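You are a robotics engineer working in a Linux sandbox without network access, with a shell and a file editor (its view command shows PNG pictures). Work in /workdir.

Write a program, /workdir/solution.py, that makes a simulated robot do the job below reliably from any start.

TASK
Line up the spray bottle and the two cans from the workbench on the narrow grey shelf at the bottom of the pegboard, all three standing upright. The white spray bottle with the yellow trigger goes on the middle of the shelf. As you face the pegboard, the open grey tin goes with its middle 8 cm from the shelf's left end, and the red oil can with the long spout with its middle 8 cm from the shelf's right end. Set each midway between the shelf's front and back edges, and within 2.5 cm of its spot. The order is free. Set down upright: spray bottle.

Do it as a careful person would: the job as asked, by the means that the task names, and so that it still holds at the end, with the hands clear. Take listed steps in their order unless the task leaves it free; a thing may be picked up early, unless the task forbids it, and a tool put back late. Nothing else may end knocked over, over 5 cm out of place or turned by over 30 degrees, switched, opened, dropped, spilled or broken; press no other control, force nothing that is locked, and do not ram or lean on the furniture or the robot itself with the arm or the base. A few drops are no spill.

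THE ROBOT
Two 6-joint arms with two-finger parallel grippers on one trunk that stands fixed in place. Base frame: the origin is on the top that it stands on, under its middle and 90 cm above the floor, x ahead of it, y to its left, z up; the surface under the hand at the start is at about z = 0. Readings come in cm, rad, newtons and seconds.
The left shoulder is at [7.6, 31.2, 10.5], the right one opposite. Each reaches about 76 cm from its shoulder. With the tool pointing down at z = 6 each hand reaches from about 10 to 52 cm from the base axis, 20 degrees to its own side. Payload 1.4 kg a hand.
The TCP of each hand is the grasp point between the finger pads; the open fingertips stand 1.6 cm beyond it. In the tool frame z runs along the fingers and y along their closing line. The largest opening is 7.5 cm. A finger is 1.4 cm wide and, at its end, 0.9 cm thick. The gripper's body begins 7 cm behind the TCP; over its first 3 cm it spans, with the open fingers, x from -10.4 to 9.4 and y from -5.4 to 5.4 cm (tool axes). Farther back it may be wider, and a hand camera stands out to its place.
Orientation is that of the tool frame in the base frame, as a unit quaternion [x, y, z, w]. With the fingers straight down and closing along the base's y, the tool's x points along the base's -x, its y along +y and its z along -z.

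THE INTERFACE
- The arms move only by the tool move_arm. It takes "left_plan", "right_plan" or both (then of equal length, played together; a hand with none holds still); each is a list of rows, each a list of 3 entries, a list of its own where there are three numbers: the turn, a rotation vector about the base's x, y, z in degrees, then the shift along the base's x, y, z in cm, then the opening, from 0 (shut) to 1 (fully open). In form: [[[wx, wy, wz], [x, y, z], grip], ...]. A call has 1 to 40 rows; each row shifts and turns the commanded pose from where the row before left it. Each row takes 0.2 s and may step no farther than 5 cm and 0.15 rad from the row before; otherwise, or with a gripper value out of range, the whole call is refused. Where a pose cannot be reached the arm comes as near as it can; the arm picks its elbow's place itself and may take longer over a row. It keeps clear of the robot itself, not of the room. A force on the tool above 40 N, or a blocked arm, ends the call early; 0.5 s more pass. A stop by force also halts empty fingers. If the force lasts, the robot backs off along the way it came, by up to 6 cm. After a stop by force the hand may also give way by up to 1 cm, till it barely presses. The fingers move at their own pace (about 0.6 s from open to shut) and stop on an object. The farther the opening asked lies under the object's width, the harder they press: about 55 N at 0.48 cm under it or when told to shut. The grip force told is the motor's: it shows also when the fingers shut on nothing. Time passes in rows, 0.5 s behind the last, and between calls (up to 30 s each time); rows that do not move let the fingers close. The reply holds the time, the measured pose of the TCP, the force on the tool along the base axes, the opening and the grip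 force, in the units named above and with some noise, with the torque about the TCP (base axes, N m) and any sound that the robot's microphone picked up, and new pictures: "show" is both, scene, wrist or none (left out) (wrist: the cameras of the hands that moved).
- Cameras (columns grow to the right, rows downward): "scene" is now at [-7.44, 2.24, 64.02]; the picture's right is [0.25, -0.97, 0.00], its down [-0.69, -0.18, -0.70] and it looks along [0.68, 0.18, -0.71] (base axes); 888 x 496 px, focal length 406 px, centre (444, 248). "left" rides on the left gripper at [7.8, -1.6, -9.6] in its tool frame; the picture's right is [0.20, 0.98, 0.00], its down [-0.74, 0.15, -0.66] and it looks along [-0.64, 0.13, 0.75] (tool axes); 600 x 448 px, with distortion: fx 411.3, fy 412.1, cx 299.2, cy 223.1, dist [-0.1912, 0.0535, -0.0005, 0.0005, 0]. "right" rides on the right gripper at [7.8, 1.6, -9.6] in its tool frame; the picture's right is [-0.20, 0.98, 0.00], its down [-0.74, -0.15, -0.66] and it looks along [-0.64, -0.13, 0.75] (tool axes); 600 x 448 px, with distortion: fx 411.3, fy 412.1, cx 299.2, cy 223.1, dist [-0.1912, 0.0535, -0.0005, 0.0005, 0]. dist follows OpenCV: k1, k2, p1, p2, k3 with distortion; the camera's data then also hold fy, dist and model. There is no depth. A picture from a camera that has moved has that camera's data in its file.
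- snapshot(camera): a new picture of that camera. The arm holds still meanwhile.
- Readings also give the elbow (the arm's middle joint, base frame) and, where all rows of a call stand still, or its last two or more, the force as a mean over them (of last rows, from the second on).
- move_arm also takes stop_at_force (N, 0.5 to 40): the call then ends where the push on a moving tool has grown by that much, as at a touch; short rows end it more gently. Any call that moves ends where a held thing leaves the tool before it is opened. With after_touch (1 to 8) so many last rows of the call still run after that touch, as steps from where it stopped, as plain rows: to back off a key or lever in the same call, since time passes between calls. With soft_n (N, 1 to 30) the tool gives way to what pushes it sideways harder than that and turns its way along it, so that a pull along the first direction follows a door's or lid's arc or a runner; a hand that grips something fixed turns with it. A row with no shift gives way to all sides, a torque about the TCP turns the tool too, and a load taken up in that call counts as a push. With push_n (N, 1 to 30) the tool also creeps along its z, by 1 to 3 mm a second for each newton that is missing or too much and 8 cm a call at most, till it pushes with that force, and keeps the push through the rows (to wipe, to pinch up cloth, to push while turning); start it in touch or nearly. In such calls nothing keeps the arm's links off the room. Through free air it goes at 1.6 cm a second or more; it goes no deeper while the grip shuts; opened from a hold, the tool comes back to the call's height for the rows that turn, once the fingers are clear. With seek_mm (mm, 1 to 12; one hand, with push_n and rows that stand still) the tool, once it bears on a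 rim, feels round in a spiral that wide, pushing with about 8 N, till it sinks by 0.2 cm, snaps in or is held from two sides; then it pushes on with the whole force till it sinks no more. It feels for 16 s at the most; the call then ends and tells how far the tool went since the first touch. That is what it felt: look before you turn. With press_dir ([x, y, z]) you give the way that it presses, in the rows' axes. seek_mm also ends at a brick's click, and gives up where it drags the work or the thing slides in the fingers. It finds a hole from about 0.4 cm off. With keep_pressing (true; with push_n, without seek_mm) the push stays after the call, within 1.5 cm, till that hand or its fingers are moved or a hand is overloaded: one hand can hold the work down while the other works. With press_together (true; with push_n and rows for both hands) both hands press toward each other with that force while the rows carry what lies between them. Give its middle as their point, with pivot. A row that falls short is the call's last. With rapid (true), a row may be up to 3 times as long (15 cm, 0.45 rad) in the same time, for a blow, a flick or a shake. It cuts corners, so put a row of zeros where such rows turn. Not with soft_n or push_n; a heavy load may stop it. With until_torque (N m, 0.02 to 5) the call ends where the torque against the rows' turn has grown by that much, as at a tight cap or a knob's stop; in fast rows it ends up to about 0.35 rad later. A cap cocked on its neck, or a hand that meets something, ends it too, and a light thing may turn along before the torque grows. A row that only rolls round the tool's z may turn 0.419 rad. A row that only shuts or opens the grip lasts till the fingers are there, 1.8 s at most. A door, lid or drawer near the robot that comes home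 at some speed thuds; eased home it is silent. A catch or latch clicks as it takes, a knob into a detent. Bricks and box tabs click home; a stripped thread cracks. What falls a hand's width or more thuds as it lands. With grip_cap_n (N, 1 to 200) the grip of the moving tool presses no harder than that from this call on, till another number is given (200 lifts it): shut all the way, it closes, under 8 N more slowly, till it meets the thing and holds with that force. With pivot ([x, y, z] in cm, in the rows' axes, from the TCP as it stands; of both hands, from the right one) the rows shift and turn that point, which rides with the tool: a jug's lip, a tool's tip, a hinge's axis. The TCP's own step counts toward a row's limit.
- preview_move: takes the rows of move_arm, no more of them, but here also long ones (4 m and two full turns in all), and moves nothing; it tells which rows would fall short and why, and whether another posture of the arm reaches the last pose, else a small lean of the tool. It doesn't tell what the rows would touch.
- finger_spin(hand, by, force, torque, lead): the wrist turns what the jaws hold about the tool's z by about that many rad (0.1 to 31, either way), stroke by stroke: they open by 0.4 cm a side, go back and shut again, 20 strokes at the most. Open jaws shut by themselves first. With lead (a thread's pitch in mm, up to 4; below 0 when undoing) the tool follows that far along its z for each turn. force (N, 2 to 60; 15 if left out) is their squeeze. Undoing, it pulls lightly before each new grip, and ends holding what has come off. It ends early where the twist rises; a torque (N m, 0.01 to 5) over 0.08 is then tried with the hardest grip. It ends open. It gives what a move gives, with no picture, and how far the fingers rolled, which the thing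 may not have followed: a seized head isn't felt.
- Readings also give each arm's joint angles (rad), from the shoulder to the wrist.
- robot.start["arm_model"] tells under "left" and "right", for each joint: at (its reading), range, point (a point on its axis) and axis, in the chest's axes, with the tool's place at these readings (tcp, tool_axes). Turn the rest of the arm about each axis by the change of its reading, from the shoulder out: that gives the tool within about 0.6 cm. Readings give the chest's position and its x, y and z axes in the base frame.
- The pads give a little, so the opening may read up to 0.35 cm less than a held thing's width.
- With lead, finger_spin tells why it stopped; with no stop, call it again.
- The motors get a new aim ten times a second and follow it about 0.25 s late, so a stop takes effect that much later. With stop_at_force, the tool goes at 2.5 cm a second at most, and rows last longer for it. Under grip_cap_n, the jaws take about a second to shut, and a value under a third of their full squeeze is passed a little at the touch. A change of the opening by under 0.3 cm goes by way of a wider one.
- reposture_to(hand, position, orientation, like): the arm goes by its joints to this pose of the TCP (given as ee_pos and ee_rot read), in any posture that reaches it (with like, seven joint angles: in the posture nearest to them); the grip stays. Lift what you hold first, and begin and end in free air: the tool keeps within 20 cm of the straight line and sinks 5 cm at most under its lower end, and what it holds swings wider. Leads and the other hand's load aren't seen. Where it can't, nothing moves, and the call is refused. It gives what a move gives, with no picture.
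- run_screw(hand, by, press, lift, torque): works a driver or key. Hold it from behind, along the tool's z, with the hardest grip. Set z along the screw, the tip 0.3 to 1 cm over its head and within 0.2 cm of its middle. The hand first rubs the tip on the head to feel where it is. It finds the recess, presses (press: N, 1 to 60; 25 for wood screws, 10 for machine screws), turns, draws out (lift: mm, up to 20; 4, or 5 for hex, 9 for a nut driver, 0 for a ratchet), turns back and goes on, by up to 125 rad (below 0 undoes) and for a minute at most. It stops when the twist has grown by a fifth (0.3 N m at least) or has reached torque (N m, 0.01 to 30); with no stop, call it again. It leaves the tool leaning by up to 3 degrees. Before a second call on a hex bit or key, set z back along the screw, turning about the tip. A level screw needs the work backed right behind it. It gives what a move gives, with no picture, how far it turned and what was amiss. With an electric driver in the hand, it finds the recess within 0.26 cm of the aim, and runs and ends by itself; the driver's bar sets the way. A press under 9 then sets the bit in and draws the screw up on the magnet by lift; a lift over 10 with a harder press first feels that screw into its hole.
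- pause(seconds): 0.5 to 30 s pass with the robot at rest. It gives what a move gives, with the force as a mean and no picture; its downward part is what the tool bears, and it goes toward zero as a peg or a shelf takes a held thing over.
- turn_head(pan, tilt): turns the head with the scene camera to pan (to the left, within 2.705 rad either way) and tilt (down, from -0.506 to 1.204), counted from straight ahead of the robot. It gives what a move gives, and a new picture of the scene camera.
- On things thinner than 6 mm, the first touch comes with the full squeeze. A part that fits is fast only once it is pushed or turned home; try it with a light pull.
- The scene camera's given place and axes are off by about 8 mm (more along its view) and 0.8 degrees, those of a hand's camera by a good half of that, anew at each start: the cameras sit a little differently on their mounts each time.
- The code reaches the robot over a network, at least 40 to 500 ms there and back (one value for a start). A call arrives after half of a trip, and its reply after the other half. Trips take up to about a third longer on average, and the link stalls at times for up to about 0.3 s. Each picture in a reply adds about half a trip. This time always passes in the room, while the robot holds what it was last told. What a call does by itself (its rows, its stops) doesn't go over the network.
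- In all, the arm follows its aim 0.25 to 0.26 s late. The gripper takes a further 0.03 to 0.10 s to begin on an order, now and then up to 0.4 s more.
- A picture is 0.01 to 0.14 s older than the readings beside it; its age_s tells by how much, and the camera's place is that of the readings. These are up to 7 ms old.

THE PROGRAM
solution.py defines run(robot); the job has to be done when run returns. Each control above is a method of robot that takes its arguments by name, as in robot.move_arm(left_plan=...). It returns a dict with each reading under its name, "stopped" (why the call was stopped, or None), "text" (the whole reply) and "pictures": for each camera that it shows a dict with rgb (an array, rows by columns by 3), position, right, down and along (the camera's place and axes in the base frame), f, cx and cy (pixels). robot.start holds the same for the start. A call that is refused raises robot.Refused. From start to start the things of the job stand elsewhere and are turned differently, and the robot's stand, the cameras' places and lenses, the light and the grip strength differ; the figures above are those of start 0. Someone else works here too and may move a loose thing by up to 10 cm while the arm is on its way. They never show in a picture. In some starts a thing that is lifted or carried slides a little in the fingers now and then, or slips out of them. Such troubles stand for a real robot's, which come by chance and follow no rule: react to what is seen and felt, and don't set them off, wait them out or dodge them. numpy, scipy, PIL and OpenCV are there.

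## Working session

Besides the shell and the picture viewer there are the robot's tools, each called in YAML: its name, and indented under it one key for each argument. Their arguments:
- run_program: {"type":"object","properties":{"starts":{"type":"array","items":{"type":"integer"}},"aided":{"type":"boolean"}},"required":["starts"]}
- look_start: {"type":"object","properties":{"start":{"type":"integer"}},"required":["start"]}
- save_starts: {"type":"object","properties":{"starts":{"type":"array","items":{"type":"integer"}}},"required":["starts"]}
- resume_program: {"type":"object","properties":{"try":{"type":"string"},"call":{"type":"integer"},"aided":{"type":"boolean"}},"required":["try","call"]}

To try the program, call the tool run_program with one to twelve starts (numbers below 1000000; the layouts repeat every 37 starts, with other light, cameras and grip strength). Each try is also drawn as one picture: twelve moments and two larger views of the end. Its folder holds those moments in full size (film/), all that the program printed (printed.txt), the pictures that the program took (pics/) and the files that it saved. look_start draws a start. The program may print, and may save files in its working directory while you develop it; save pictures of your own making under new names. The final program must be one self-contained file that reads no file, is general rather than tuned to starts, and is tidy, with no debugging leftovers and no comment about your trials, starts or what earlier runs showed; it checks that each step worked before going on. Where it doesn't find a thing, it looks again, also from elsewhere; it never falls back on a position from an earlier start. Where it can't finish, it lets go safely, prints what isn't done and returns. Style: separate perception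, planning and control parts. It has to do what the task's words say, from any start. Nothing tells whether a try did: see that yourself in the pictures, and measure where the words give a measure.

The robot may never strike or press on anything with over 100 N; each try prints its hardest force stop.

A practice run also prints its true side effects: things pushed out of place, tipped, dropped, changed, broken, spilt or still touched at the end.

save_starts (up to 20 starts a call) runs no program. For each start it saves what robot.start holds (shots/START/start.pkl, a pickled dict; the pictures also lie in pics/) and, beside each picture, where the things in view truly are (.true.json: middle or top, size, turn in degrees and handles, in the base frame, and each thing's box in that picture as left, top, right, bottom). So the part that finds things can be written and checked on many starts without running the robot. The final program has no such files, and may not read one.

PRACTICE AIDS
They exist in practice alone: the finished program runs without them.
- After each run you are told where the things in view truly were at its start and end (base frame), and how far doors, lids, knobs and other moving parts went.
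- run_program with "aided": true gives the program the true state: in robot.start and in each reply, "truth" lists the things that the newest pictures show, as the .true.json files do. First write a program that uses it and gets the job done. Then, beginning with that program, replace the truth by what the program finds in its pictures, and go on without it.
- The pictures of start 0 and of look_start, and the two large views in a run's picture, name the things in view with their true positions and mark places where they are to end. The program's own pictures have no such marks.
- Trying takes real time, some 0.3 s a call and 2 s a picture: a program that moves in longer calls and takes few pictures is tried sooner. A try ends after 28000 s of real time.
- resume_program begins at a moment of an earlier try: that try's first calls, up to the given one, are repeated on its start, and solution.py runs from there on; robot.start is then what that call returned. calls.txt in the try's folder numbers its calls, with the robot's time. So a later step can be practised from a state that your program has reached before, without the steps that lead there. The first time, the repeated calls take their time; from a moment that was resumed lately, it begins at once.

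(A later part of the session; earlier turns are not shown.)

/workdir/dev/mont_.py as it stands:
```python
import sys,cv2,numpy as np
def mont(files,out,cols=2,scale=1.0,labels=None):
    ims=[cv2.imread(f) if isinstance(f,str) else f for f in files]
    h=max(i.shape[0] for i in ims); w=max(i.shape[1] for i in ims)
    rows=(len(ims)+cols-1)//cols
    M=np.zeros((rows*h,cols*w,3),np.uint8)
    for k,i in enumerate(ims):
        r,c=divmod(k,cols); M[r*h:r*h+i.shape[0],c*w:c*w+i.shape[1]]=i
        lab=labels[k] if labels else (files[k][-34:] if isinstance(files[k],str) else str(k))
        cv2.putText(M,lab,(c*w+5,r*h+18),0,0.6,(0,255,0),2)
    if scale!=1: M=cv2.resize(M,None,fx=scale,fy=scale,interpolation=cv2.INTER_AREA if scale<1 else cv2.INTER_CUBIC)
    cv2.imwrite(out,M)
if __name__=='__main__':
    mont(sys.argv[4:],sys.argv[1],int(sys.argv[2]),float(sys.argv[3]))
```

```bash
cd /workdir && cat parts/24_world.py parts/40_hand.py dev/x1.py
```

```text
# ---- What is known of the scene ------------------------------------------------

# How far off the arm's foot and joints may be at first, and how much that changes on a long move.
ARM_DOUBT = np.r_[1.0, 1.0, 0.4, deg([1.5, 1.0, 1.0, 1.5, 2.0, 3.0])]
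ARM_DRIFT = np.r_[0.1, 0.1, 0.1, deg([0.3, 0.4, 0.4, 0.7, 0.9, 1.3])]
MOUNT_DOUBT = np.r_[0.3, 0.3, 0.55, deg([0.45, 0.45, 0.5])]
HOLE_NOISE = np.r_[0.05, 0.05, 0.05, deg([0.1, 0.1, 0.1])]
FINGER_RAIL = [-9.0, 1.0, -5.8, 5.8, -8.0, -6.4]
GOOD_FIT, POOR_FIT, ENOUGH_SEEN = 0.62, 0.45, 0.35
BOARD_GUESS = shift([55.0, 30.0, 0.0])


class World:
    """The poses of the board and the things, and the errors of the arm and its camera."""

    def __init__(self, start):
        self.arm, self.idle_arm = Arm(start, "left"), Arm(start, "right")
        self.idle_spheres = np.vstack([np.c_[piece] for piece in self.idle_arm.pieces(start)])
        self.board, self.poses = None, {}
        self.head_error = np.eye(4)
        self.mount = None
        self.arm_covariance, self.last_joints = np.diag(ARM_DOUBT ** 2), None
        self.whites = {}

    def tool(self, reading):
        return self.arm.true_pose(self.arm.read_pose(reading))

    def gauge(self, name, view):
        white = board_white(view, inverse(self.board) @ view.pose)
        if white is None:
            white = self.whites.get(name, np.full(3, 1.2 * np.median(view.rgb)))
        self.whites[name] = white
        return Gauge(view, white)

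    def head_gauge(self, reading):
        """The head camera's picture, lined up with the board; None while the board is not found."""
        picture = reading["pictures"]["scene"]
        told = camera_pose(picture)
        view = View(picture, told @ self.head_error)
        for centres, radii in self.arm.pieces(reading) + self.idle_arm.pieces(reading):
            view.hide(centres, radii + 0.5)
        if self.board is None:
            found = register(view, inverse(BOARD_GUESS) @ view.pose, (10, 1.5))
            if found is None:
                return None
            board = told @ inverse(found[0])
            ground = apply(board, found[0][:3, 3] * [1, 1, 0] + [35, 10, 0])[0]
            self.board = turn(2, heading(board))
            self.board[:2, 3] = (ground - apply(self.board, found[0][:3, 3] + [35, 10, 0])[0])[:2]
        else:
            found = register(view, inverse(self.board) @ view.pose, (0.6, 0.6))
        if found is not None and found[2] >= 60:
            view.pose = self.board @ found[0]
            self.head_error = inverse(told) @ view.pose
        return self.gauge("scene", view)

    def calibrate_mount(self, reading):
        """Find how the hand camera sits on the gripper from the outline of the fingers."""
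        picture = reading["pictures"][self.arm.side]
        told = inverse(self.arm.read_pose(reading)) @ camera_pose(picture)
        view = View(picture, told)
        view.hide(box_corners(FINGER_RAIL), 0.6)
        gauge = Gauge(view, np.percentile(view.rgb, 70, axis=(0, 1)))
        fit = fit_shape(finger_parts(reading[self.arm.side + "_grip_width"]), np.eye(4), [gauge],
                        MOUNT_DOUBT, told)
        self.mount = inverse(fit.pose) @ told
        return fit.quality

    def hand_gauge(self, reading):
        """The hand camera's picture; the holes in it correct the arm's error."""
        view = View(reading["pictures"][self.arm.side], self.mount)
        view.hide(box_corners(FINGER_RAIL), 0.15)
        for part in finger_parts(reading[self.arm.side + "_grip_width"]):
            view.hide(part.rings.reshape(-1, 3), 0.12)
        joints = self.arm.solve(self.arm.read_pose(reading))[0]
        if self.last_joints is not None:
            moved = np.linalg.norm(joints - self.last_joints)
            self.arm_covariance += np.diag(ARM_DRIFT ** 2) * min(1.0, 0.15 + moved)
        self.last_joints = joints

        def camera(error):
            return inverse(self.board) @ self.arm.true_frames(joints, error)[-1] @ self.mount

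        expected = camera(self.arm.error)
        slopes = np.array([difference(camera(self.arm.error + 1e-4 * step), expected)
                           for step in np.eye(9)]).T / 1e-4
        spread = slopes @ self.arm_covariance @ slopes.T
        found = register(view, expected, np.sqrt(np.diag(spread)[1:3]) + 0.2)
        self.holes = 0
        if found is not None and found[2] >= 30:
            self.holes = found[2]
            noise = np.linalg.inv(found[1]) + np.diag(HOLE_NOISE ** 2)
            gain = self.arm_covariance @ slopes.T @ np.linalg.inv(spread + noise)
            before = self.arm.error
            for _ in range(3):
                miss = difference(found[0], camera(self.arm.error))
                self.arm.error = before + gain @ (miss + slopes @ (self.arm.error - before))
            self.arm_covariance -= gain @ slopes @ self.arm_covariance
        view.pose = self.board @ camera(self.arm.error)
        return self.gauge(self.arm.side, view)

    def screens(self, thing, pose, eye):
        """Hulls of the other things and of the shelf's parts that may stand before a thing."""
        middle = apply(pose, thing.height / 2 * UP)[0]
        hulls = [apply(place, part.rings.reshape(-1, 3))
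                 for other, place in self.poses.items() for part in other.parts
                 if other is not thing and np.linalg.norm((place[:3, 3] - eye)[:2]) < np.linalg.norm((middle - eye)[:2])]
        depth, _, height = apply(inverse(self.board), middle)[0]
        plate, lip = (apply(self.board, box_corners(box)) for box in SHELF)
        if (height > SHELF_TOP) != (eye[2] > SHELF_TOP):
            hulls += [plate, lip]
        elif depth > -SHELF_DEPTH:
            hulls.append(lip)
        return hulls

    def gauges_for(self, thing, pose, gauges):
        return [gauge.without(self.screens(thing, pose, gauge.view.pose[:3, 3])) for gauge in gauges]

    def fit_standing(self, thing, guess, gauges, doubt):
        """Fit a thing that stands upright near a guess."""
        spread = [doubt, doubt, 0, 0, 0, 0.3 * doubt * (thing is not TIN)]
        return fit_shape(thing.parts, guess, self.gauges_for(thing, guess, gauges), spread)

    def search(self, thing, gauges):
        """The best fit of a thing that may stand anywhere on the bench or on the shelf."""
        x, y = np.mgrid[-46:-1, -50:BENCH_LEFT_END + 2].reshape(2, -1)
        along = np.arange(2 - SHELF_LENGTH / 2, SHELF_LENGTH / 2 - 1)
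        regions = (np.c_[x, y, 0 * x], np.c_[0 * along - SHELF_DEPTH / 2, along, 0 * along + SHELF_TOP])
        stances = turn(2, deg(np.arange(0, 360, 45 if thing is BOTTLE else 360)))
        fits = [self.fit_standing(thing, guess, gauges, 0.7)
                for gauge in gauges for places, count in zip(regions, (3, 1))
                for guess in likely_places(thing.parts, stances, apply(self.board, places), gauge, count)]
        best = max(fits, key=lambda fit: merit(fit.quality * fit.seen, fit.seen))
        if thing is TIN:
            return best
        telling = thing.parts[2:]
        turned = best_turn(telling, best.pose, self.gauges_for(thing, best.pose, gauges))
        return self.fit_standing(thing, turned, gauges, 0.3)

    def update(self, gauges, things):
        """Confirm, correct or look for each of the things.  Gives those that were seen."""
        seen = []
        for thing in things:
            fit = self.fit_standing(thing, self.poses[thing], gauges, 0.4) if thing in self.poses else None
            if fit is not None and fit.seen < ENOUGH_SEEN:
                continue
            if fit is None or fit.quality < GOOD_FIT:
                found = self.search(thing, gauges)
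                if found.seen < ENOUGH_SEEN or found.quality < GOOD_FIT:
                    if fit is not None and fit.quality < POOR_FIT:
                        del self.poses[thing]
                    continue
                fit = found
            self.poses[thing] = fit.pose
            seen.append(thing)
        return seen


# =============================================================================
# Control
# =============================================================================

class Mishap(Exception):
    """A step did not work."""


class Hand:
    """Moves the working arm through true poses and keeps its latest readings."""

    MOST_ROWS = 40

    def __init__(self, robot, arm):
        self.robot, self.arm = robot, arm
        self.reading = dict(robot.start)
        self.command = arm.read_pose(self.reading)
        self.opening = FULL_OPENING
        # The soft joints come to rest short of the command, which therefore lies this much beyond.
        self.lead = np.zeros(6)

    def sensed(self, name):
        return self.reading[f"{self.arm.side}_{name}"]

    @property
    def pose(self):
        return self.arm.true_pose(self.arm.read_pose(self.reading))

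    def play(self, commands, **options):
        """Send commanded poses as rows."""
        for first in range(0, len(commands), self.MOST_ROWS):
            rows = []
            for command in commands[first:first + self.MOST_ROWS]:
                step = difference(command, self.command)
                rows.append([np.degrees(step[3:]).tolist(), step[:3].tolist(), self.opening / FULL_OPENING])
                self.command = command
            self.reading.update(self.robot.move_arm(**{self.arm.side + "_plan": rows}, **options))
            reached = self.arm.read_pose(self.reading)
            if self.reading["stopped"] or np.linalg.norm(difference(reached, self.command) * METRIC) > 5:
                self.command, self.lead = reached, np.zeros(6)
                raise Mishap(f"the arm was stopped ({self.reading['stopped']})")

    def follow(self, path, pace, **options):
        """Go through tool coordinates, easing in and out, at up to pace cm a row."""
        path = np.vstack([tool_coords(self.pose), path])
        path[:, 3:] = np.unwrap(path[:, 3:], axis=0)
        way = np.r_[0, np.cumsum(np.linalg.norm(np.diff(path, axis=0) * METRIC, axis=1))]
        count = int(way[-1] / pace) + 3
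        speed = np.minimum(np.minimum(np.arange(count) + 0.5, count - 0.5 - np.arange(count)), 2.5)
        stops = way[-1] * np.cumsum(speed) / speed.sum()
        poses = tool_pose(np.stack([np.interp(stops, way, column) for column in path.T], -1))
        aims = self.arm.frames(self.arm.joints_for(poses)[0])[-1]
        lag = difference(self.command, self.arm.read_pose(self.reading))
        self.play([nudge(aim, self.lead + (lag - self.lead) * (1 - stop / (way[-1] + 1e-9)))
                   for aim, stop in zip(aims, stops)], **options)

    def move(self, pose, pace=1.0, tolerance=0.25, **options):
        """Go straight to a pose and make up for what the soft joints leave."""
        self.follow(tool_coords(pose), pace, **options)
        self.settle(pose, tolerance)

    def settle(self, pose, tolerance):
        for _ in range(3):
            miss = difference(pose, self.pose)
            if np.linalg.norm(miss * METRIC * [1, 1, 1, 0.6, 0.6, 0.6]) < tolerance:
                return
            self.lead = np.clip(self.lead + 0.8 * miss, -3.0 / METRIC, 3.0 / METRIC)
            aim = nudge(self.arm.frames(self.arm.joints_for(pose)[0])[-1], self.lead)
            self.play([nudge(self.command, 0.5 * difference(aim, self.command)), aim])

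    def set_opening(self, opening, **options):
        self.opening = opening
        self.play([self.command] * 2, **options)

    def look(self, cameras):
        self.play([self.command], show=cameras)
        return self.reading


# ---- dev: first physics trial with the true poses
import pickle, time
NAMES={'nut tin':TIN,'degreaser spray bottle':BOTTLE,'oil can':OIL_CAN}
def true_pose(th,t):
    P=shift([t['centre'][0],t['centre'][1],t['foot_top_z'][0]])@turn(2,deg(t['yaw']))
    return P@shift([0.9,0,0]) if th is BOTTLE else P
class Spy:
    def __init__(s,robot): s.r=robot; s.start=robot.start; s.Refused=robot.Refused; s.log=[('start',robot.start)]; s.tag=''; s.truth={}; s.note(robot.start)
    def note(s,r):
        t=r.get('truth') or []
        if isinstance(t,dict): t=t.get('things',[])
        for x in t: s.truth[x['name']]=x
    def __getattr__(s,n):
        def f(**k):
            r=getattr(s.r,n)(**k); s.log.append((s.tag,r)); s.note(r); return r
        return f
def co(P):
    c=tool_coords(P); c[3:]=np.degrees(c[3:]); return c
def run(robot):
    np.set_printoptions(suppress=True,precision=2,linewidth=200)
    spy=Spy(robot); w=World(robot.start); h=Hand(spy,w.arm)
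    def say(tag,target=None):
        print(len(spy.log)-1,tag,'t',h.reading['t'],co(h.pose),'miss',None if target is None else difference(target,h.pose)*[1,1,1,57.3,57.3,57.3],'lead',h.lead[:3],'F',h.sensed('contact_force'),'w',h.sensed('grip_width'),h.sensed('grasp_force'))
    def look(tag,th=None,cams='both'):
        spy.tag=tag; r=h.look(cams); spy.tag=''; before=h.pose; w.hand_gauge(r)
        d=difference(h.pose,before)*[1,1,1,57.3,57.3,57.3]
        t=[spy.truth[n] for n,x in NAMES.items() if x is th]
        print('   look',tag,'holes',w.holes,'corr',d,[(x['centre'],x['yaw'],x.get('tilt'),x['foot_top_z']) for x in t])
    def poses():
        for n,th in NAMES.items(): w.poses[th]=true_pose(th,spy.truth[n])
    def travel(goal,sp,load=None,pace=2.0):
        p=plan_route(sp,h.pose,goal,load)
        if p is None: raise Mishap('no route')
        h.follow(p[1:],pace); h.settle(goal,0.4)
    try:
        h.reading.update(spy.turn_head(pan=0.35,tilt=0.7))
        w.head_gauge(h.reading); t=spy.truth['pegboard shelf']['top']; print('board',w.board[:3,3],np.degrees(heading(w.board)),t)
        w.board=shift([t[0]+5,t[1],0]); poses()
        home=look_poses(w)[0]; travel(home,Space(w,7.5)); say('home',home)
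        spy.tag='cal'; print('mount',w.calibrate_mount(h.look('wrist')),w.mount[:3,3]); look('home')
        todo=list(THINGS)
        for attempt in range(6):
            if not todo: break
            poses()
            pl=[p for p in (plan_transfer(w,t) for t in todo) if p] or [p for p in (plan_transfer(w,t,True) for t in todo) if p]
            if not pl: print('STUCK'); break
            p=min(pl,key=lambda p:p.cost); th=p.thing; rest=w.poses[th]; pick=rest@p.grasp; op=opening_at(th,rest)
            print('==',th.name,p.cost,co(pick),co(p.target@p.grasp),p.width)
            h.set_opening(op)
            ent=best_entries(Space(w,op,th),rest[None],pick[None])[0][0]
            travel(ent,Space(w,op)); say('entry',ent); look('entry',th); poses()
            if distance(rest,w.poses[th])>1: print('MOVED'); continue
            mid=tool_pose((tool_coords(ent)+tool_coords(pick))/2); h.move(mid); say('mid',mid); look('mid',th,'wrist')
            h.move(pick); say('pick',pick); look('pick',th,'wrist'); h.settle(pick,0.2); say('pick',pick)
            h.set_opening(0); say('shut'); look('shut',th,'wrist')
            free=h.lead.copy()
            def grip():
                t=[spy.truth[n] for n,x in NAMES.items() if x is th][0]; P=true_pose(th,t); P[2,3]=t['centre'][2]-th.height/2
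                if th is TIN: P=shift(P[:3,3])@turn(2,heading(h.pose@inverse(p.grasp)))
                g=inverse(P)@h.pose; print('      grip',difference(g,p.grasp)*[1,1,1,57.3,57.3,57.3])
                if h.sensed('grip_width')<0.15: raise Mishap('lost')
                return shift(g[:3,3]-p.grasp[:3,3])@p.grasp
            up=raised(w,rest)@p.grasp; h.move(up,0.6); say('up',up); look('up',th,'wrist'); g=grip()
            off=standing_off(w,p.target)@g
            travel(off,Space(w,p.width,th),inverse(g),1.5); say('off',off); look('off',th); g=grip()
            over=raised(w,p.target)@g; h.move(over,0.6); say('over',over); look('over',th,'wrist'); g=grip()
            place=p.target@g
            h.follow(tool_coords(place),0.5); say('touch',place); h.lead=free; h.follow(tool_coords(shift(-0.2*UP)@place),0.4); say('down',place)
            look('down',th,'wrist')
            op=opening_at(th,p.target); h.set_opening(op); say('open'); w.poses[th]=p.target
            ex=best_entries(Space(w,op,th),p.target[None],place[None])[0][0]
            h.move(ex,0.8,1); look('exit',th,'wrist'); poses()
            travel(home,Space(w,op)); look('home',th)
            if p.final: todo.remove(th)
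    except Mishap as e: print('MISHAP',e,h.reading['text'][:300]); look('mishap')
    finally: pickle.dump(spy.log,open('log.pkl','wb'))
```

```bash
cd /workdir && cat parts/30_plan.py; cat dev/w.py dev/p1.py dev/rp.py dev/v1.py
```

```text
# =============================================================================
# Planning
# =============================================================================

APPROACH = 6.0          # straight way of the hand to and from a thing
AMPLE = 4.5             # clearance beyond which more is worth nothing
JOINT_SLACK = 0.05
LOOKOUTS = [(26, 45, 33, 15, 42)]
METRIC = np.array([1, 1, 1, 18, 18, 18.0])

Grasps = namedtuple("Grasps", "pose width cost wide narrow")
Transfer = namedtuple("Transfer", "cost thing grasp width target final")


def under_pads(points):
    """Which points, given in the tool frame, lie between the fingers' inner faces."""
    x, z = points[..., 0], points[..., 2]
    return (z < 1.6) & (z > -6.2) & (x < 0.9) & (x > 0.8 * (z - 1.6) - 0.2)


def room_around(thing, tools, spheres):
    """Least gap between a thing and a set of the hand's spheres, at tool poses in the thing's frame."""
    return (thing.gap(apply(tools, spheres[:, :3])) - spheres[:, 3]).min(-1)


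def sound_grasps(thing, opening, narrow, widest, candidates):
    """Of rows of cost and tool coordinates, those that fit round the thing and close on it evenly."""
    candidates = np.array(candidates)
    poses = tool_pose(candidates[:, 1:])
    room = room_around(thing, poses, np.vstack([PALM, HAND_CAMERA]))
    fits = (room > 0.7) & (room_around(thing, poses, finger_spheres(opening)) > 0.35)
    kept = []
    for pose, cost in zip(poses[fits], (candidates[:, 0] + 6 * np.maximum(0, 2 - room))[fits]):
        points = apply(inverse(pose), thing.points)
        across = points[under_pads(points) & (np.abs(points[:, 1]) < opening / 2), 1]
        if len(across) and np.ptp(across) < widest and abs(across.max() + across.min()) < 0.6:
            kept.append((pose, np.ptp(across), cost))
    return Grasps(*map(np.array, zip(*kept)), opening, narrow)


def tin_grasps():
    """The wall is pinched from above the rim, the deeper the better."""
    candidates = []
    for course, side, depth, pitch in itertools.product(
            deg(np.arange(0, 360, 15)), (-1, 1), (0.7, 1.2, 1.7), deg([27, 30, 33, 36, 39, 42, 45, 60])):
        # The pads cross the rim this far ahead of the TCP and behind it; the wall is held midway.
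        ahead = 1.55 * np.cos(pitch) + 0.5 * np.sin(pitch)
        behind = (depth + 0.8 / np.cos(pitch)) / np.tan(pitch)
        place = apply(turn(2, course), np.array([(behind - ahead) / 2, 4.0 * side, TIN.height - depth]))[0]
        candidates.append([20 * max(0, deg(45) - pitch) + 7 * (1.7 - depth), *place, course, 0, pitch])
    return sound_grasps(TIN, 4.2, 3.2, 1.3, candidates)


def bottle_grasps():
    """The neck is held under the collar, clear of the trigger, so that the collar bars a slide."""
    return sound_grasps(BOTTLE, FULL_OPENING, 6.0, 3.0, [
        [0.2 * abs(pitch + 10) + 20 * abs(np.sin(deg(course))), -0.7 * np.cos(deg(course)), -0.7 * np.sin(deg(course)),
         13.8 - 0.01 * pitch, deg(course), 0, deg(pitch)]
        for course, pitch in itertools.product((-8, 0, 8, 160, 180, 200), (-20, -15, -10, -5, 0, 10))])


def oil_can_grasps():
    """The straight part of the spout is pinched."""
    return sound_grasps(OIL_CAN, 6.5, 3.2, 0.9, [
        [2 * (z - 9.5) + 0.1 * abs(pitch - 20), 0, 0, z, course, 0, deg(pitch)]
        for course, z, pitch in itertools.product(
            deg(np.arange(0, 360, 15)), (9.5, 10.5, 11.5), (10, 15, 20, 30, 45))])


GRASPS = {TIN: tin_grasps(), BOTTLE: bottle_grasps(), OIL_CAN: oil_can_grasps()}


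def segment_distance(points, a, b):
    along, offset = (b - a)[..., None, :], points - a[..., None, :]
    share = np.clip(np.einsum("...k,...k", offset, along) / (along ** 2).sum(-1), 0, 1)
    offset = offset - share[..., None] * along
    return np.sqrt(np.einsum("...k,...k", offset, offset))


class Space:
    """The room that the arm has, with one thing left out as the one it handles."""

    def __init__(self, world, opening, handled=None):
        self.arm, self.opening, self.handled = world.arm, opening, handled
        self.to_board = inverse(world.board)
        self.things = [(thing, inverse(pose)) for thing, pose in world.poses.items()
                       if thing is not handled]
        idle = apply(self.to_board, world.idle_spheres[:, :3])
        radii = world.idle_spheres[:, 3:]
        self.obstacles = np.vstack([FITTINGS, np.c_[(idle - radii).min(0), (idle + radii).max(0)].ravel()])
        self.solids = np.vstack([SUPPORTS, self.obstacles])
        # While a thing is not found, it may stand anywhere on the bench.
        self.floor = TIN.height if len(world.poses) < len(THINGS) else 0.0

    def surroundings(self, centres, radii, boxes):
        gaps = box_distance(apply(self.to_board, centres), boxes, np.max(radii) + AMPLE + 1)
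        gaps = np.minimum(gaps, segment_distance(centres, *HEAD_POST) - POST_RADIUS)
        for thing, frame in self.things:
            gaps = np.minimum(gaps, thing.gap(apply(frame, centres)))
        return (gaps - radii).min(-1)

    def own_body(self, centres, radii, upper_arm):
        foot = segment_distance(centres, self.arm.foot, self.arm.foot + self.arm.links[0, 2] * UP)
        upper = segment_distance(centres, upper_arm[:, 0], upper_arm[:, -2:].mean(1))
        return (np.minimum(foot - FOOT_RADIUS, upper - UPPER_ARM[:, 3].max()) - radii).min(-1)

    def clearance(self, tools, loads=None, resting=False):
        """Least gap at each tool pose, with the handled thing at the poses in loads."""
        joints, slack = self.arm.joints_for(tools)
        gaps = np.full(len(tools), -10.0)
        able = slack > JOINT_SLACK
        if not able.any():
            return gaps
        centres, radii = self.arm.spheres(joints[able], self.opening)
        upper_arm, hand = centres[:, :len(UPPER_ARM)], len(UPPER_ARM) + len(FOREARM) + len(WRIST)
        least = [self.surroundings(centres, radii, self.solids),
                 self.own_body(centres[:, hand:], radii[hand:], upper_arm),
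                 1.5 * ((centres[..., 2] - radii).min(-1) - self.floor)]
        if loads is not None:
            points = apply(loads[able], self.handled.outline)
            least += [self.surroundings(points, 0.1, self.obstacles if resting else self.solids),
                      self.own_body(points, 0.1, upper_arm)]
            least += [] if resting else [points[..., 2].min(-1)]
        gaps[able] = np.min(least, axis=0)
        return gaps


def on_shelf(pose):
    return pose[..., 2, 3] > SHELF_TOP / 2


def opening_at(thing, rest):
    """How far the hand is open beside a thing; there is less room on the shelf."""
    return GRASPS[thing].narrow if on_shelf(rest) else GRASPS[thing].wide


def raised(world, rests):
    """Where a thing is carried just above its resting pose: over the lip, or low under the shelf."""
    cramped = (inverse(world.board) @ rests)[..., 0, 3] > -SHELF_DEPTH - 5
    lift = np.where(on_shelf(rests), LIP_TOP - SHELF_TOP + 2.2, np.where(cramped, 0.9, 2.5))
    return shift(lift[..., None] * UP) @ rests


def standing_off(world, rest):
    """Where the free carrying of a thing begins or ends; at the shelf that is in front of the lip."""
    return shift(-SHELF_DEPTH * on_shelf(rest) * world.board[:3, 0]) @ raised(world, rest)


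def crowding(gap):
    return (AMPLE / np.clip(gap, 0.1, AMPLE)) ** 2


def best_entries(space, rests, tools):
    """The poses from which the open hand best comes straight to the tool poses, and their costs."""
    entries = np.stack([tools @ shift(-APPROACH * UP), shift(0.8 * APPROACH * UP) @ tools])
    hand, costs = space.arm.hand_spheres(space.opening), []
    for entry, surcharge in zip(entries, (0, 6)):
        gap = space.clearance(entry)
        left = gap > 0.8
        way = inverse(rests[left]) @ np.linspace(tools[left], entry[left], 5)
        gap[left] *= room_around(space.handled, way, hand).min(0) > 0.25
        costs.append(np.where(gap > 0.8, 0.5 * crowding(gap) + surcharge, np.inf))
    return entries[np.argmin(costs, axis=0), np.arange(len(tools))], np.min(costs, axis=0)


def access_cost(world, thing, rests, grasps):
    """Cost of taking or leaving the thing at each resting pose with each grasp."""
    space = Space(world, opening_at(thing, rests[0]), thing)
    shape = len(rests), len(grasps)
    rests, grasps = np.repeat(rests, shape[1], axis=0), np.tile(grasps, (shape[0], 1, 1))
    tools, lifted = rests @ grasps, raised(world, rests)
    joints, slack = world.arm.joints_for(np.stack([tools, lifted @ grasps]))
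    slack = slack.min(0)
    cost = 30 * np.maximum(0, 0.2 - slack) + 5 * (joints[0, :, 4:] ** 2).sum(-1)
    gap = np.where(slack > JOINT_SLACK + 0.04, AMPLE, 0.0)
    left = gap > 0.8
    gap[left] = space.clearance(tools[left])
    left = gap > 0.8
    gap[left] = np.minimum(gap[left], space.clearance((lifted @ grasps)[left], lifted[left], True))
    left = gap > 0.8
    cost[left] += crowding(gap[left]) + best_entries(space, rests[left], tools[left])[1]
    return np.where(left, cost, np.inf).reshape(shape)


def shelf_spot(world, thing):
    return world.board @ shift([0.1 - SHELF_DEPTH / 2, thing.spot, SHELF_TOP])


def bench_spots(world):
    """Upright poses on the open bench, at a handy distance from the arm."""
    x, y = np.meshgrid(np.arange(-28, -13, 3.5), np.arange(-36, BENCH_LEFT_END - 6, 4))
    spots = world.board @ shift(np.c_[x.ravel(), y.ravel(), 0 * x.ravel()])
    out = distance(spots, shift(world.arm.foot))
    return spots[(out > 28) & (out < 46)]


def plan_transfer(world, thing, by_way_of_bench=False):
    """The best way to the thing's spot, or to a place on the bench from which there is one."""
    grasps, pose = GRASPS[thing], world.poses[thing]
    turns = turn(2, deg(np.arange(0, 360, 15)))
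    goals = shelf_spot(world, thing) @ turns
    take = access_cost(world, thing, pose[None], grasps.pose)[0] + grasps.cost
    usable = np.flatnonzero(np.isfinite(take))
    if not len(usable):
        return None
    if by_way_of_bench:
        finish = access_cost(world, thing, goals[::2], grasps.pose).min(0) + grasps.cost
        onward = np.argsort(finish)[:40]
        spots = bench_spots(world)
        spots = spots[np.argsort(distance(spots, pose))[:24]]
        targets = (spots[:, None] @ turns[::2]).reshape(-1, 4, 4)
        further = (access_cost(world, thing, targets, grasps.pose[onward]) + finish[onward]).min(1)
        further += 0.3 * distance(targets, pose)
        best = np.argsort(further)[:60]
        targets, further = targets[best], further[best]
    else:
        targets, further = goals, np.zeros(len(goals))
    costs = take[usable] + access_cost(world, thing, targets, grasps.pose[usable]) + further[:, None]
    target, k = np.unravel_index(np.argmin(costs), costs.shape)
    if not np.isfinite(costs[target, k]):
        return None
    return Transfer(costs[target, k], thing, grasps.pose[usable[k]], grasps.width[usable[k]],
                    targets[target], not by_way_of_bench)


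def look_poses(world):
    """Poses beside the things, from which the hand camera sees the board's lower left corner."""
    x, y = world.arm.foot[:2]
    return tool_pose([[x + out * np.cos(deg(swing)), y + out * np.sin(deg(swing)), z, deg(course), 0, deg(pitch)]
                      for out, swing, z, course, pitch in LOOKOUTS])


def plan_route(space, start, goal, load=None, seed=0):
    """Tool coordinates of a roomy way between two poses; load is the held thing in the tool frame."""
    rng = np.random.default_rng(seed)
    ends = tool_coords(np.stack([start, goal]))
    freedom = np.array([1, 1, 1, 1, 0, load is None]) / METRIC

    def gaps(coords):
        tools = tool_pose(coords)
        return space.clearance(tools, None if load is None else tools @ load)

    least = min(1.2, gaps(ends).min() - 0.3)

    def weights(coords):
        gap = gaps(coords)
        return np.where(gap > least, crowding(gap - least + 1.0), np.inf)

    def search(samples, count):
        weight = weights(samples)
        good = np.flatnonzero(np.isfinite(weight))[:count]
        nodes, weight = np.vstack([ends, samples[good]]), np.r_[weights(ends), weight[good]]
        length = np.linalg.norm((nodes[:, None] - nodes) * METRIC, axis=-1)
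        near = length <= np.sort(length, axis=1)[:, min(24, len(nodes) - 1), None]
        near[0, 1] = True
        a, b = np.nonzero(np.triu(near | near.T, 1))
        cost = length[a, b] * np.minimum(weight[a], weight[b]) + 1.0
        edge = {pair: k for k, pair in enumerate(zip(a, b))}
        checked = set()
        for _ in range(150):
            total, previous = dijkstra(csr_matrix((cost, (a, b)), length.shape), False, 1, True)
            if not np.isfinite(total[0]):
                return None
            path = [0]
            while path[-1] != 1:
                path.append(previous[path[-1]])
            fresh = {edge[min(pair), max(pair)] for pair in zip(path, path[1:])} - checked
            if not fresh:
                return nodes[path]
            lines = [np.linspace(nodes[a[k]], nodes[b[k]], int(length[a[k], b[k]] / 1.2) + 2)
                     for k in fresh]
            along = np.split(weights(np.vstack(lines)), np.cumsum([len(line) for line in lines]))
            for k, values in zip(fresh, along):
                cost[k] = (length[a[k], b[k]] + 1e-6) * values.mean() + 1.0
            checked |= fresh
        return None

    def scatter(path, count, spreads):
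        share = np.clip(rng.uniform(-0.2, 1.2, count), 0, 1) * (len(path) - 1)
        base = np.stack([np.interp(share, np.arange(len(path)), column) for column in path.T], -1)
        return base + rng.choice(spreads, (count, 1)) * rng.normal(size=(count, 6)) * freedom

    if weights(np.linspace(*ends, 60)).mean() < 1.3:
        return ends
    for count in (250, 600):
        path = search(scatter(ends, 6 * count, (2.0, 5.0, 9.0, 14.0)), count)
        if path is not None:
            smoother = search(np.vstack([path[1:-1], scatter(path, 150, (0.0, 1.0, 2.5))]), 80)
            return path if smoother is None else smoother
    return None
import pickle,sys,time,json,glob
import numpy as np
src=''.join(open(f).read() for f in sorted(glob.glob('/workdir/parts/[123]*.py')))
open('/tmp/lib_.py','w').write(src); sys.path.insert(0,'/tmp')
from lib_ import *
import lib_
NAMES={'nut tin':TIN,'degreaser spray bottle':BOTTLE,'oil can':OIL_CAN}
def truth(i):
    T={}
    for c in ['left','right','scene']:
        for t in json.load(open(f'/workdir/shots/{i}/pics/000_{c}.true.json'))['things']: T[t['name']]=t
    if 'pegboard shelf' not in T:
        s=T['bench scale']['centre']; T['pegboard shelf']={'top':[s[0]+5.4,s[1]+67,25.8]}
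    return T
def true_pose(th,t):
    P=shift([t['centre'][0],t['centre'][1],t['foot_top_z'][0]])@turn(2,deg(t['yaw']))
    return P@shift([0.9,0,0]) if th is BOTTLE else P
def start(i): return pickle.load(open(f'/workdir/shots/{i}/start.pkl','rb'))
class W: pass
def true_world(i):
    s=start(i); T=truth(i); w=W(); w.arm=Arm(s,'left'); r=Arm(s,'right')
    c,rad=r.spheres(r.read_joints(s),7.5); w.idle_spheres=np.c_[c,rad]
    t=T['pegboard shelf']['top']; w.board=shift([t[0]+5,t[1],0])
    w.poses={th:true_pose(th,T[n]) for n,th in NAMES.items()}
    return w,s
import time; t0=time.time()
from w import *
np.set_printoptions(suppress=True,precision=1,linewidth=200)
def co(P):
    c=tool_coords(P); c[3:]=np.degrees(c[3:]); return c
def pinfo(space,path,load):
    if path is None: return 'NO ROUTE'
    L=np.vstack([np.linspace(a,b,20) for a,b in zip(path,path[1:])]); T=tool_pose(L)
    g=space.clearance(T,None if load is None else T@load)
    return 'n%d l%2.0f %.1f/%.1f/%.1f'%(len(path),np.linalg.norm(np.diff(path,axis=0)*METRIC,axis=1).sum(),g[0],g.min(),g[-1])
for i in (map(int,sys.argv[1:]) if sys.argv[1:] else range(37)):
    w,s=true_world(i); cur=w.arm.read_pose(s); todo=list(THINGS); home=look_poses(w)[0]
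    sp=Space(w,7.5); print('start',i,pinfo(sp,plan_route(sp,cur,home),None))
    while todo:
        t0=time.time()
        pl=[p for p in (plan_transfer(w,t) for t in todo) if p]
        if not pl: pl=[p for p in (plan_transfer(w,t,True) for t in todo) if p]
        if not pl: print('   STUCK',[t.name for t in todo]); break
        p=min(pl,key=lambda p:p.cost); t1=time.time(); th=p.thing
        pick=w.poses[th]@p.grasp; op=opening_at(th,w.poses[th])
        sp=Space(w,op); ent=best_entries(Space(w,op,th),w.poses[th][None],pick[None])[0][0]; r1=plan_route(sp,home,ent); t2=time.time()
        sp2=Space(w,p.width,th); place=p.target@p.grasp
        r2=plan_route(sp2,standing_off(w,w.poses[th])@p.grasp,standing_off(w,p.target)@p.grasp,inverse(p.grasp)); t3=time.time()
        w.poses[th]=p.target; op=opening_at(th,p.target); cur=best_entries(Space(w,op,th),p.target[None],place[None])[0][0]
        sp3=Space(w,op); r3=plan_route(sp3,cur,home)
        print(' %-4s%s %2.0f'%(th.name[:3],' ' if p.final else 'STG',p.cost),co(pick)[[2,3,5]].round().astype(int),co(place)[3].round(),'|',pinfo(sp,r1,None),'|',pinfo(sp2,r2,inverse(p.grasp)),'|',pinfo(sp3,r3,None))
        if p.final: todo.remove(th)
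from w import *
from mont_ import mont
np.set_printoptions(suppress=True,precision=2,linewidth=200)
D=np.array([1,1,1,57.3,57.3,57.3])
def load(name):
    log=pickle.load(open(f'/workdir/runs/{name}/log.pkl','rb')); last={}; T={}; out=[]
    for tag,r in log:
        last={**last,**r}; t=r.get('truth') or []
        if isinstance(t,dict): t=t['things']
        T={**T,**{x['name']:x for x in t}}; out.append((tag,last,T,r.get('pictures',{})))
    return out
def tp(T,th):
    t=[T[n] for n,x in NAMES.items() if x is th][0]; P=true_pose(th,t); P[2,3]=t['centre'][2]-th.height/2 if t.get('tilt') else P[2,3]; return P
def replay(name):
    L=load(name); w=World(L[0][1]); w.head_gauge(L[1][1]); i=int(name.split('start')[1])%37; t=truth(i)['pegboard shelf']['top']; w.board=shift([t[0]+5,t[1],0])
    for k,(tag,r,T,pics) in enumerate(L):
        if tag=='cal': w.calibrate_mount(r)
        elif 'left' in pics and w.mount is not None: yield k,tag,w,r,T,pics
def show(v,gamma=0.7): return np.ascontiguousarray((255*(v.rgb/255)**gamma).astype(np.uint8)[...,::-1])
def dots(im,px,c=(0,255,0),r=1):
    for q in px:
        if np.abs(q).max()<5000: cv2.circle(im,tuple(q.round().astype(int).tolist()),r,c,-1)
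import pickle,sys,numpy as np
from mont_ import mont
log=pickle.load(open(f'/workdir/runs/{sys.argv[1]}/log.pkl','rb')); cam=sys.argv[2]; tags=sys.argv[3].split(',')
ims=[];lab=[]
for k,(tag,r) in enumerate(log):
    if (tag in tags or str(k) in tags) and cam in r.get('pictures',{}): ims.append(np.ascontiguousarray(r['pictures'][cam]['rgb'][...,::-1])); lab.append(f'{k} {tag}')
mont(ims,'/workdir/v/a.png',int(sys.argv[4]),float(sys.argv[5]),lab)
```

View /workdir/start0/pics/000_scene.png

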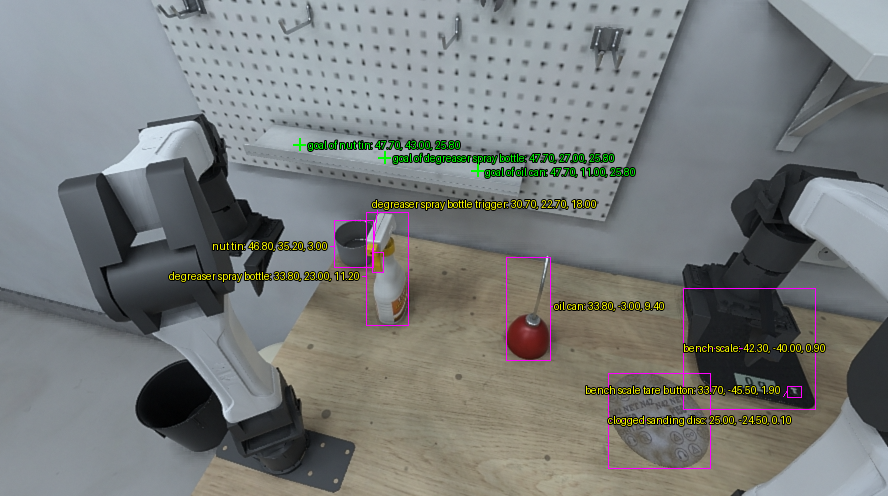

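```bash
cd /workdir/dev && cat mont_.py p4.py h3.py h4.py; python v1.py 006_start1 left home,entry,mid,pick,shut,up,off,over,down,exit 6 0.4; ls ../runs/006_start1 ../runs/006_start1/film | head -40
```

```text
import sys,cv2,numpy as np
def mont(files,out,cols=2,scale=1.0,labels=None):
    ims=[cv2.imread(f) if isinstance(f,str) else f for f in files]
    h=max(i.shape[0] for i in ims); w=max(i.shape[1] for i in ims)
    rows=(len(ims)+cols-1)//cols
    M=np.zeros((rows*h,cols*w,3),np.uint8)
    for k,i in enumerate(ims):
        r,c=divmod(k,cols); M[r*h:r*h+i.shape[0],c*w:c*w+i.shape[1]]=i
        lab=labels[k] if labels else (files[k][-34:] if isinstance(files[k],str) else str(k))
        cv2.putText(M,lab,(c*w+5,r*h+18),0,0.6,(0,255,0),2)
    if scale!=1: M=cv2.resize(M,None,fx=scale,fy=scale,interpolation=cv2.INTER_AREA if scale<1 else cv2.INTER_CUBIC)
    cv2.imwrite(out,M)
if __name__=='__main__':
    mont(sys.argv[4:],sys.argv[1],int(sys.argv[2]),float(sys.argv[3]))
from w import *
np.set_printoptions(suppress=True,precision=2,linewidth=200)
for th in THINGS: print(th.name,len(GRASPS[th].pose))
G=GRASPS[BOTTLE]
for P,wd,c in zip(G.pose,G.width,G.cost):
    x=tool_coords(P); print(x[:3],np.degrees(x[3:]),wd.round(2),c.round(1),room_around(BOTTLE,P[None],PALM),room_around(BOTTLE,P[None],HAND_CAMERA),room_around(BOTTLE,P[None],finger_spheres(2.6)[FINGER.shape[0]-11:FINGER.shape[0]]))
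G=GRASPS[TIN]; print(sorted({(round(P[2,3],1),round(np.degrees(tool_coords(P)[5])),round(w,1)) for P,w in zip(G.pose,G.width)}))
from rp import *
import sys
ims=[]
for name in sys.argv[1:]:
    for k,tag,w,r,T,pics in replay(name):
        g=w.hand_gauge(r); v=g.view; tool=w.tool(r); w.poses={t:tp(T,t) for t in THINGS}
        if tag=='entry': th=min(THINGS,key=lambda t:np.linalg.norm((w.poses[t][:3,3]-apply(tool,6*UP)[0])[:2])+100*(w.poses[t][2,3]>10))
        if tag not in ('entry','mid','pick','up','off','over'): continue
        t0=time.time(); gs=[g]
        if tag in ('entry','mid','pick'):
            guess=w.poses[th]; f=fit_shape(th.parts,guess,w.gauges_for(th,guess,gs),[.7,.7,.5,.025,.025,.03],shift(tool[:3,3]))
        else:
            if 'scene' in pics: gs.append(w.head_gauge(r))
            guess=tool@held; f=fit_shape(th.parts,guess,w.gauges_for(th,guess,gs),[.5,.5,.7,.04,.04,.04],shift(tool[:3,3]))
        held=inverse(tool)@f.pose; t=[T[n] for n,x in NAMES.items() if x is th][0]
        c=apply(f.pose,np.array([-.9*(th is BOTTLE),0,th.height/2]))[0]
        print(name[4:],k,th.name[:3],'%-5s'%tag,'h%3d'%w.holes,c-t['centre'],'tilt %.1f/%d'%(np.degrees(lean(f.pose)),t['tilt']),'yaw %.0f'%np.degrees(wrap(heading(f.pose)-deg(t['yaw']))),'q%.2f s%.2f %.1fs'%(f.quality,f.seen,time.time()-t0))
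        if tag in ('entry','pick','over'):
            im=show(v); dots(im,v.project(apply(f.pose,outline(th.parts,f.pose,v,200).points))); ims.append(im)
mont(ims[:18],'/workdir/v/a.png',6,0.55)
from rp import *
import sys
def rep(w,g,TP,tag):
    line=tag
    for th in (OIL_CAN,BOTTLE,TIN):
        t0=time.time(); f=w.search(th,[g]); d=difference(f.pose,TP[th])
        line+=' | %5.2f %5.2f %4.0f q%.2f s%.2f'%(d[0],d[1],np.degrees(d[5])*(th is not TIN),f.quality,f.seen)
        if f.quality>GOOD_FIT and f.seen>ENOUGH_SEEN: w.poses[th]=f.pose
        # best false candidate
    print(line,'%.1f'%(time.time()-t0))
for i in range(37):
    tw,s=true_world(i); w=World(s); w.board=tw.board; g=w.head_gauge(s); rep(w,g,tw.poses,'%2d'%i)
../runs/006_start1:
calls.txt
film
film.png
log.pkl
pics
printed.txt
solution.py

../runs/006_start1/film:
00_0s.png
01_9s.png
02_23s.png
03_43s.png
04_62s.png
05_73s.png
06_100s.png
07_119s.png
08_135s.png
09_152s.png
10_172s.png
11_186s.png
```

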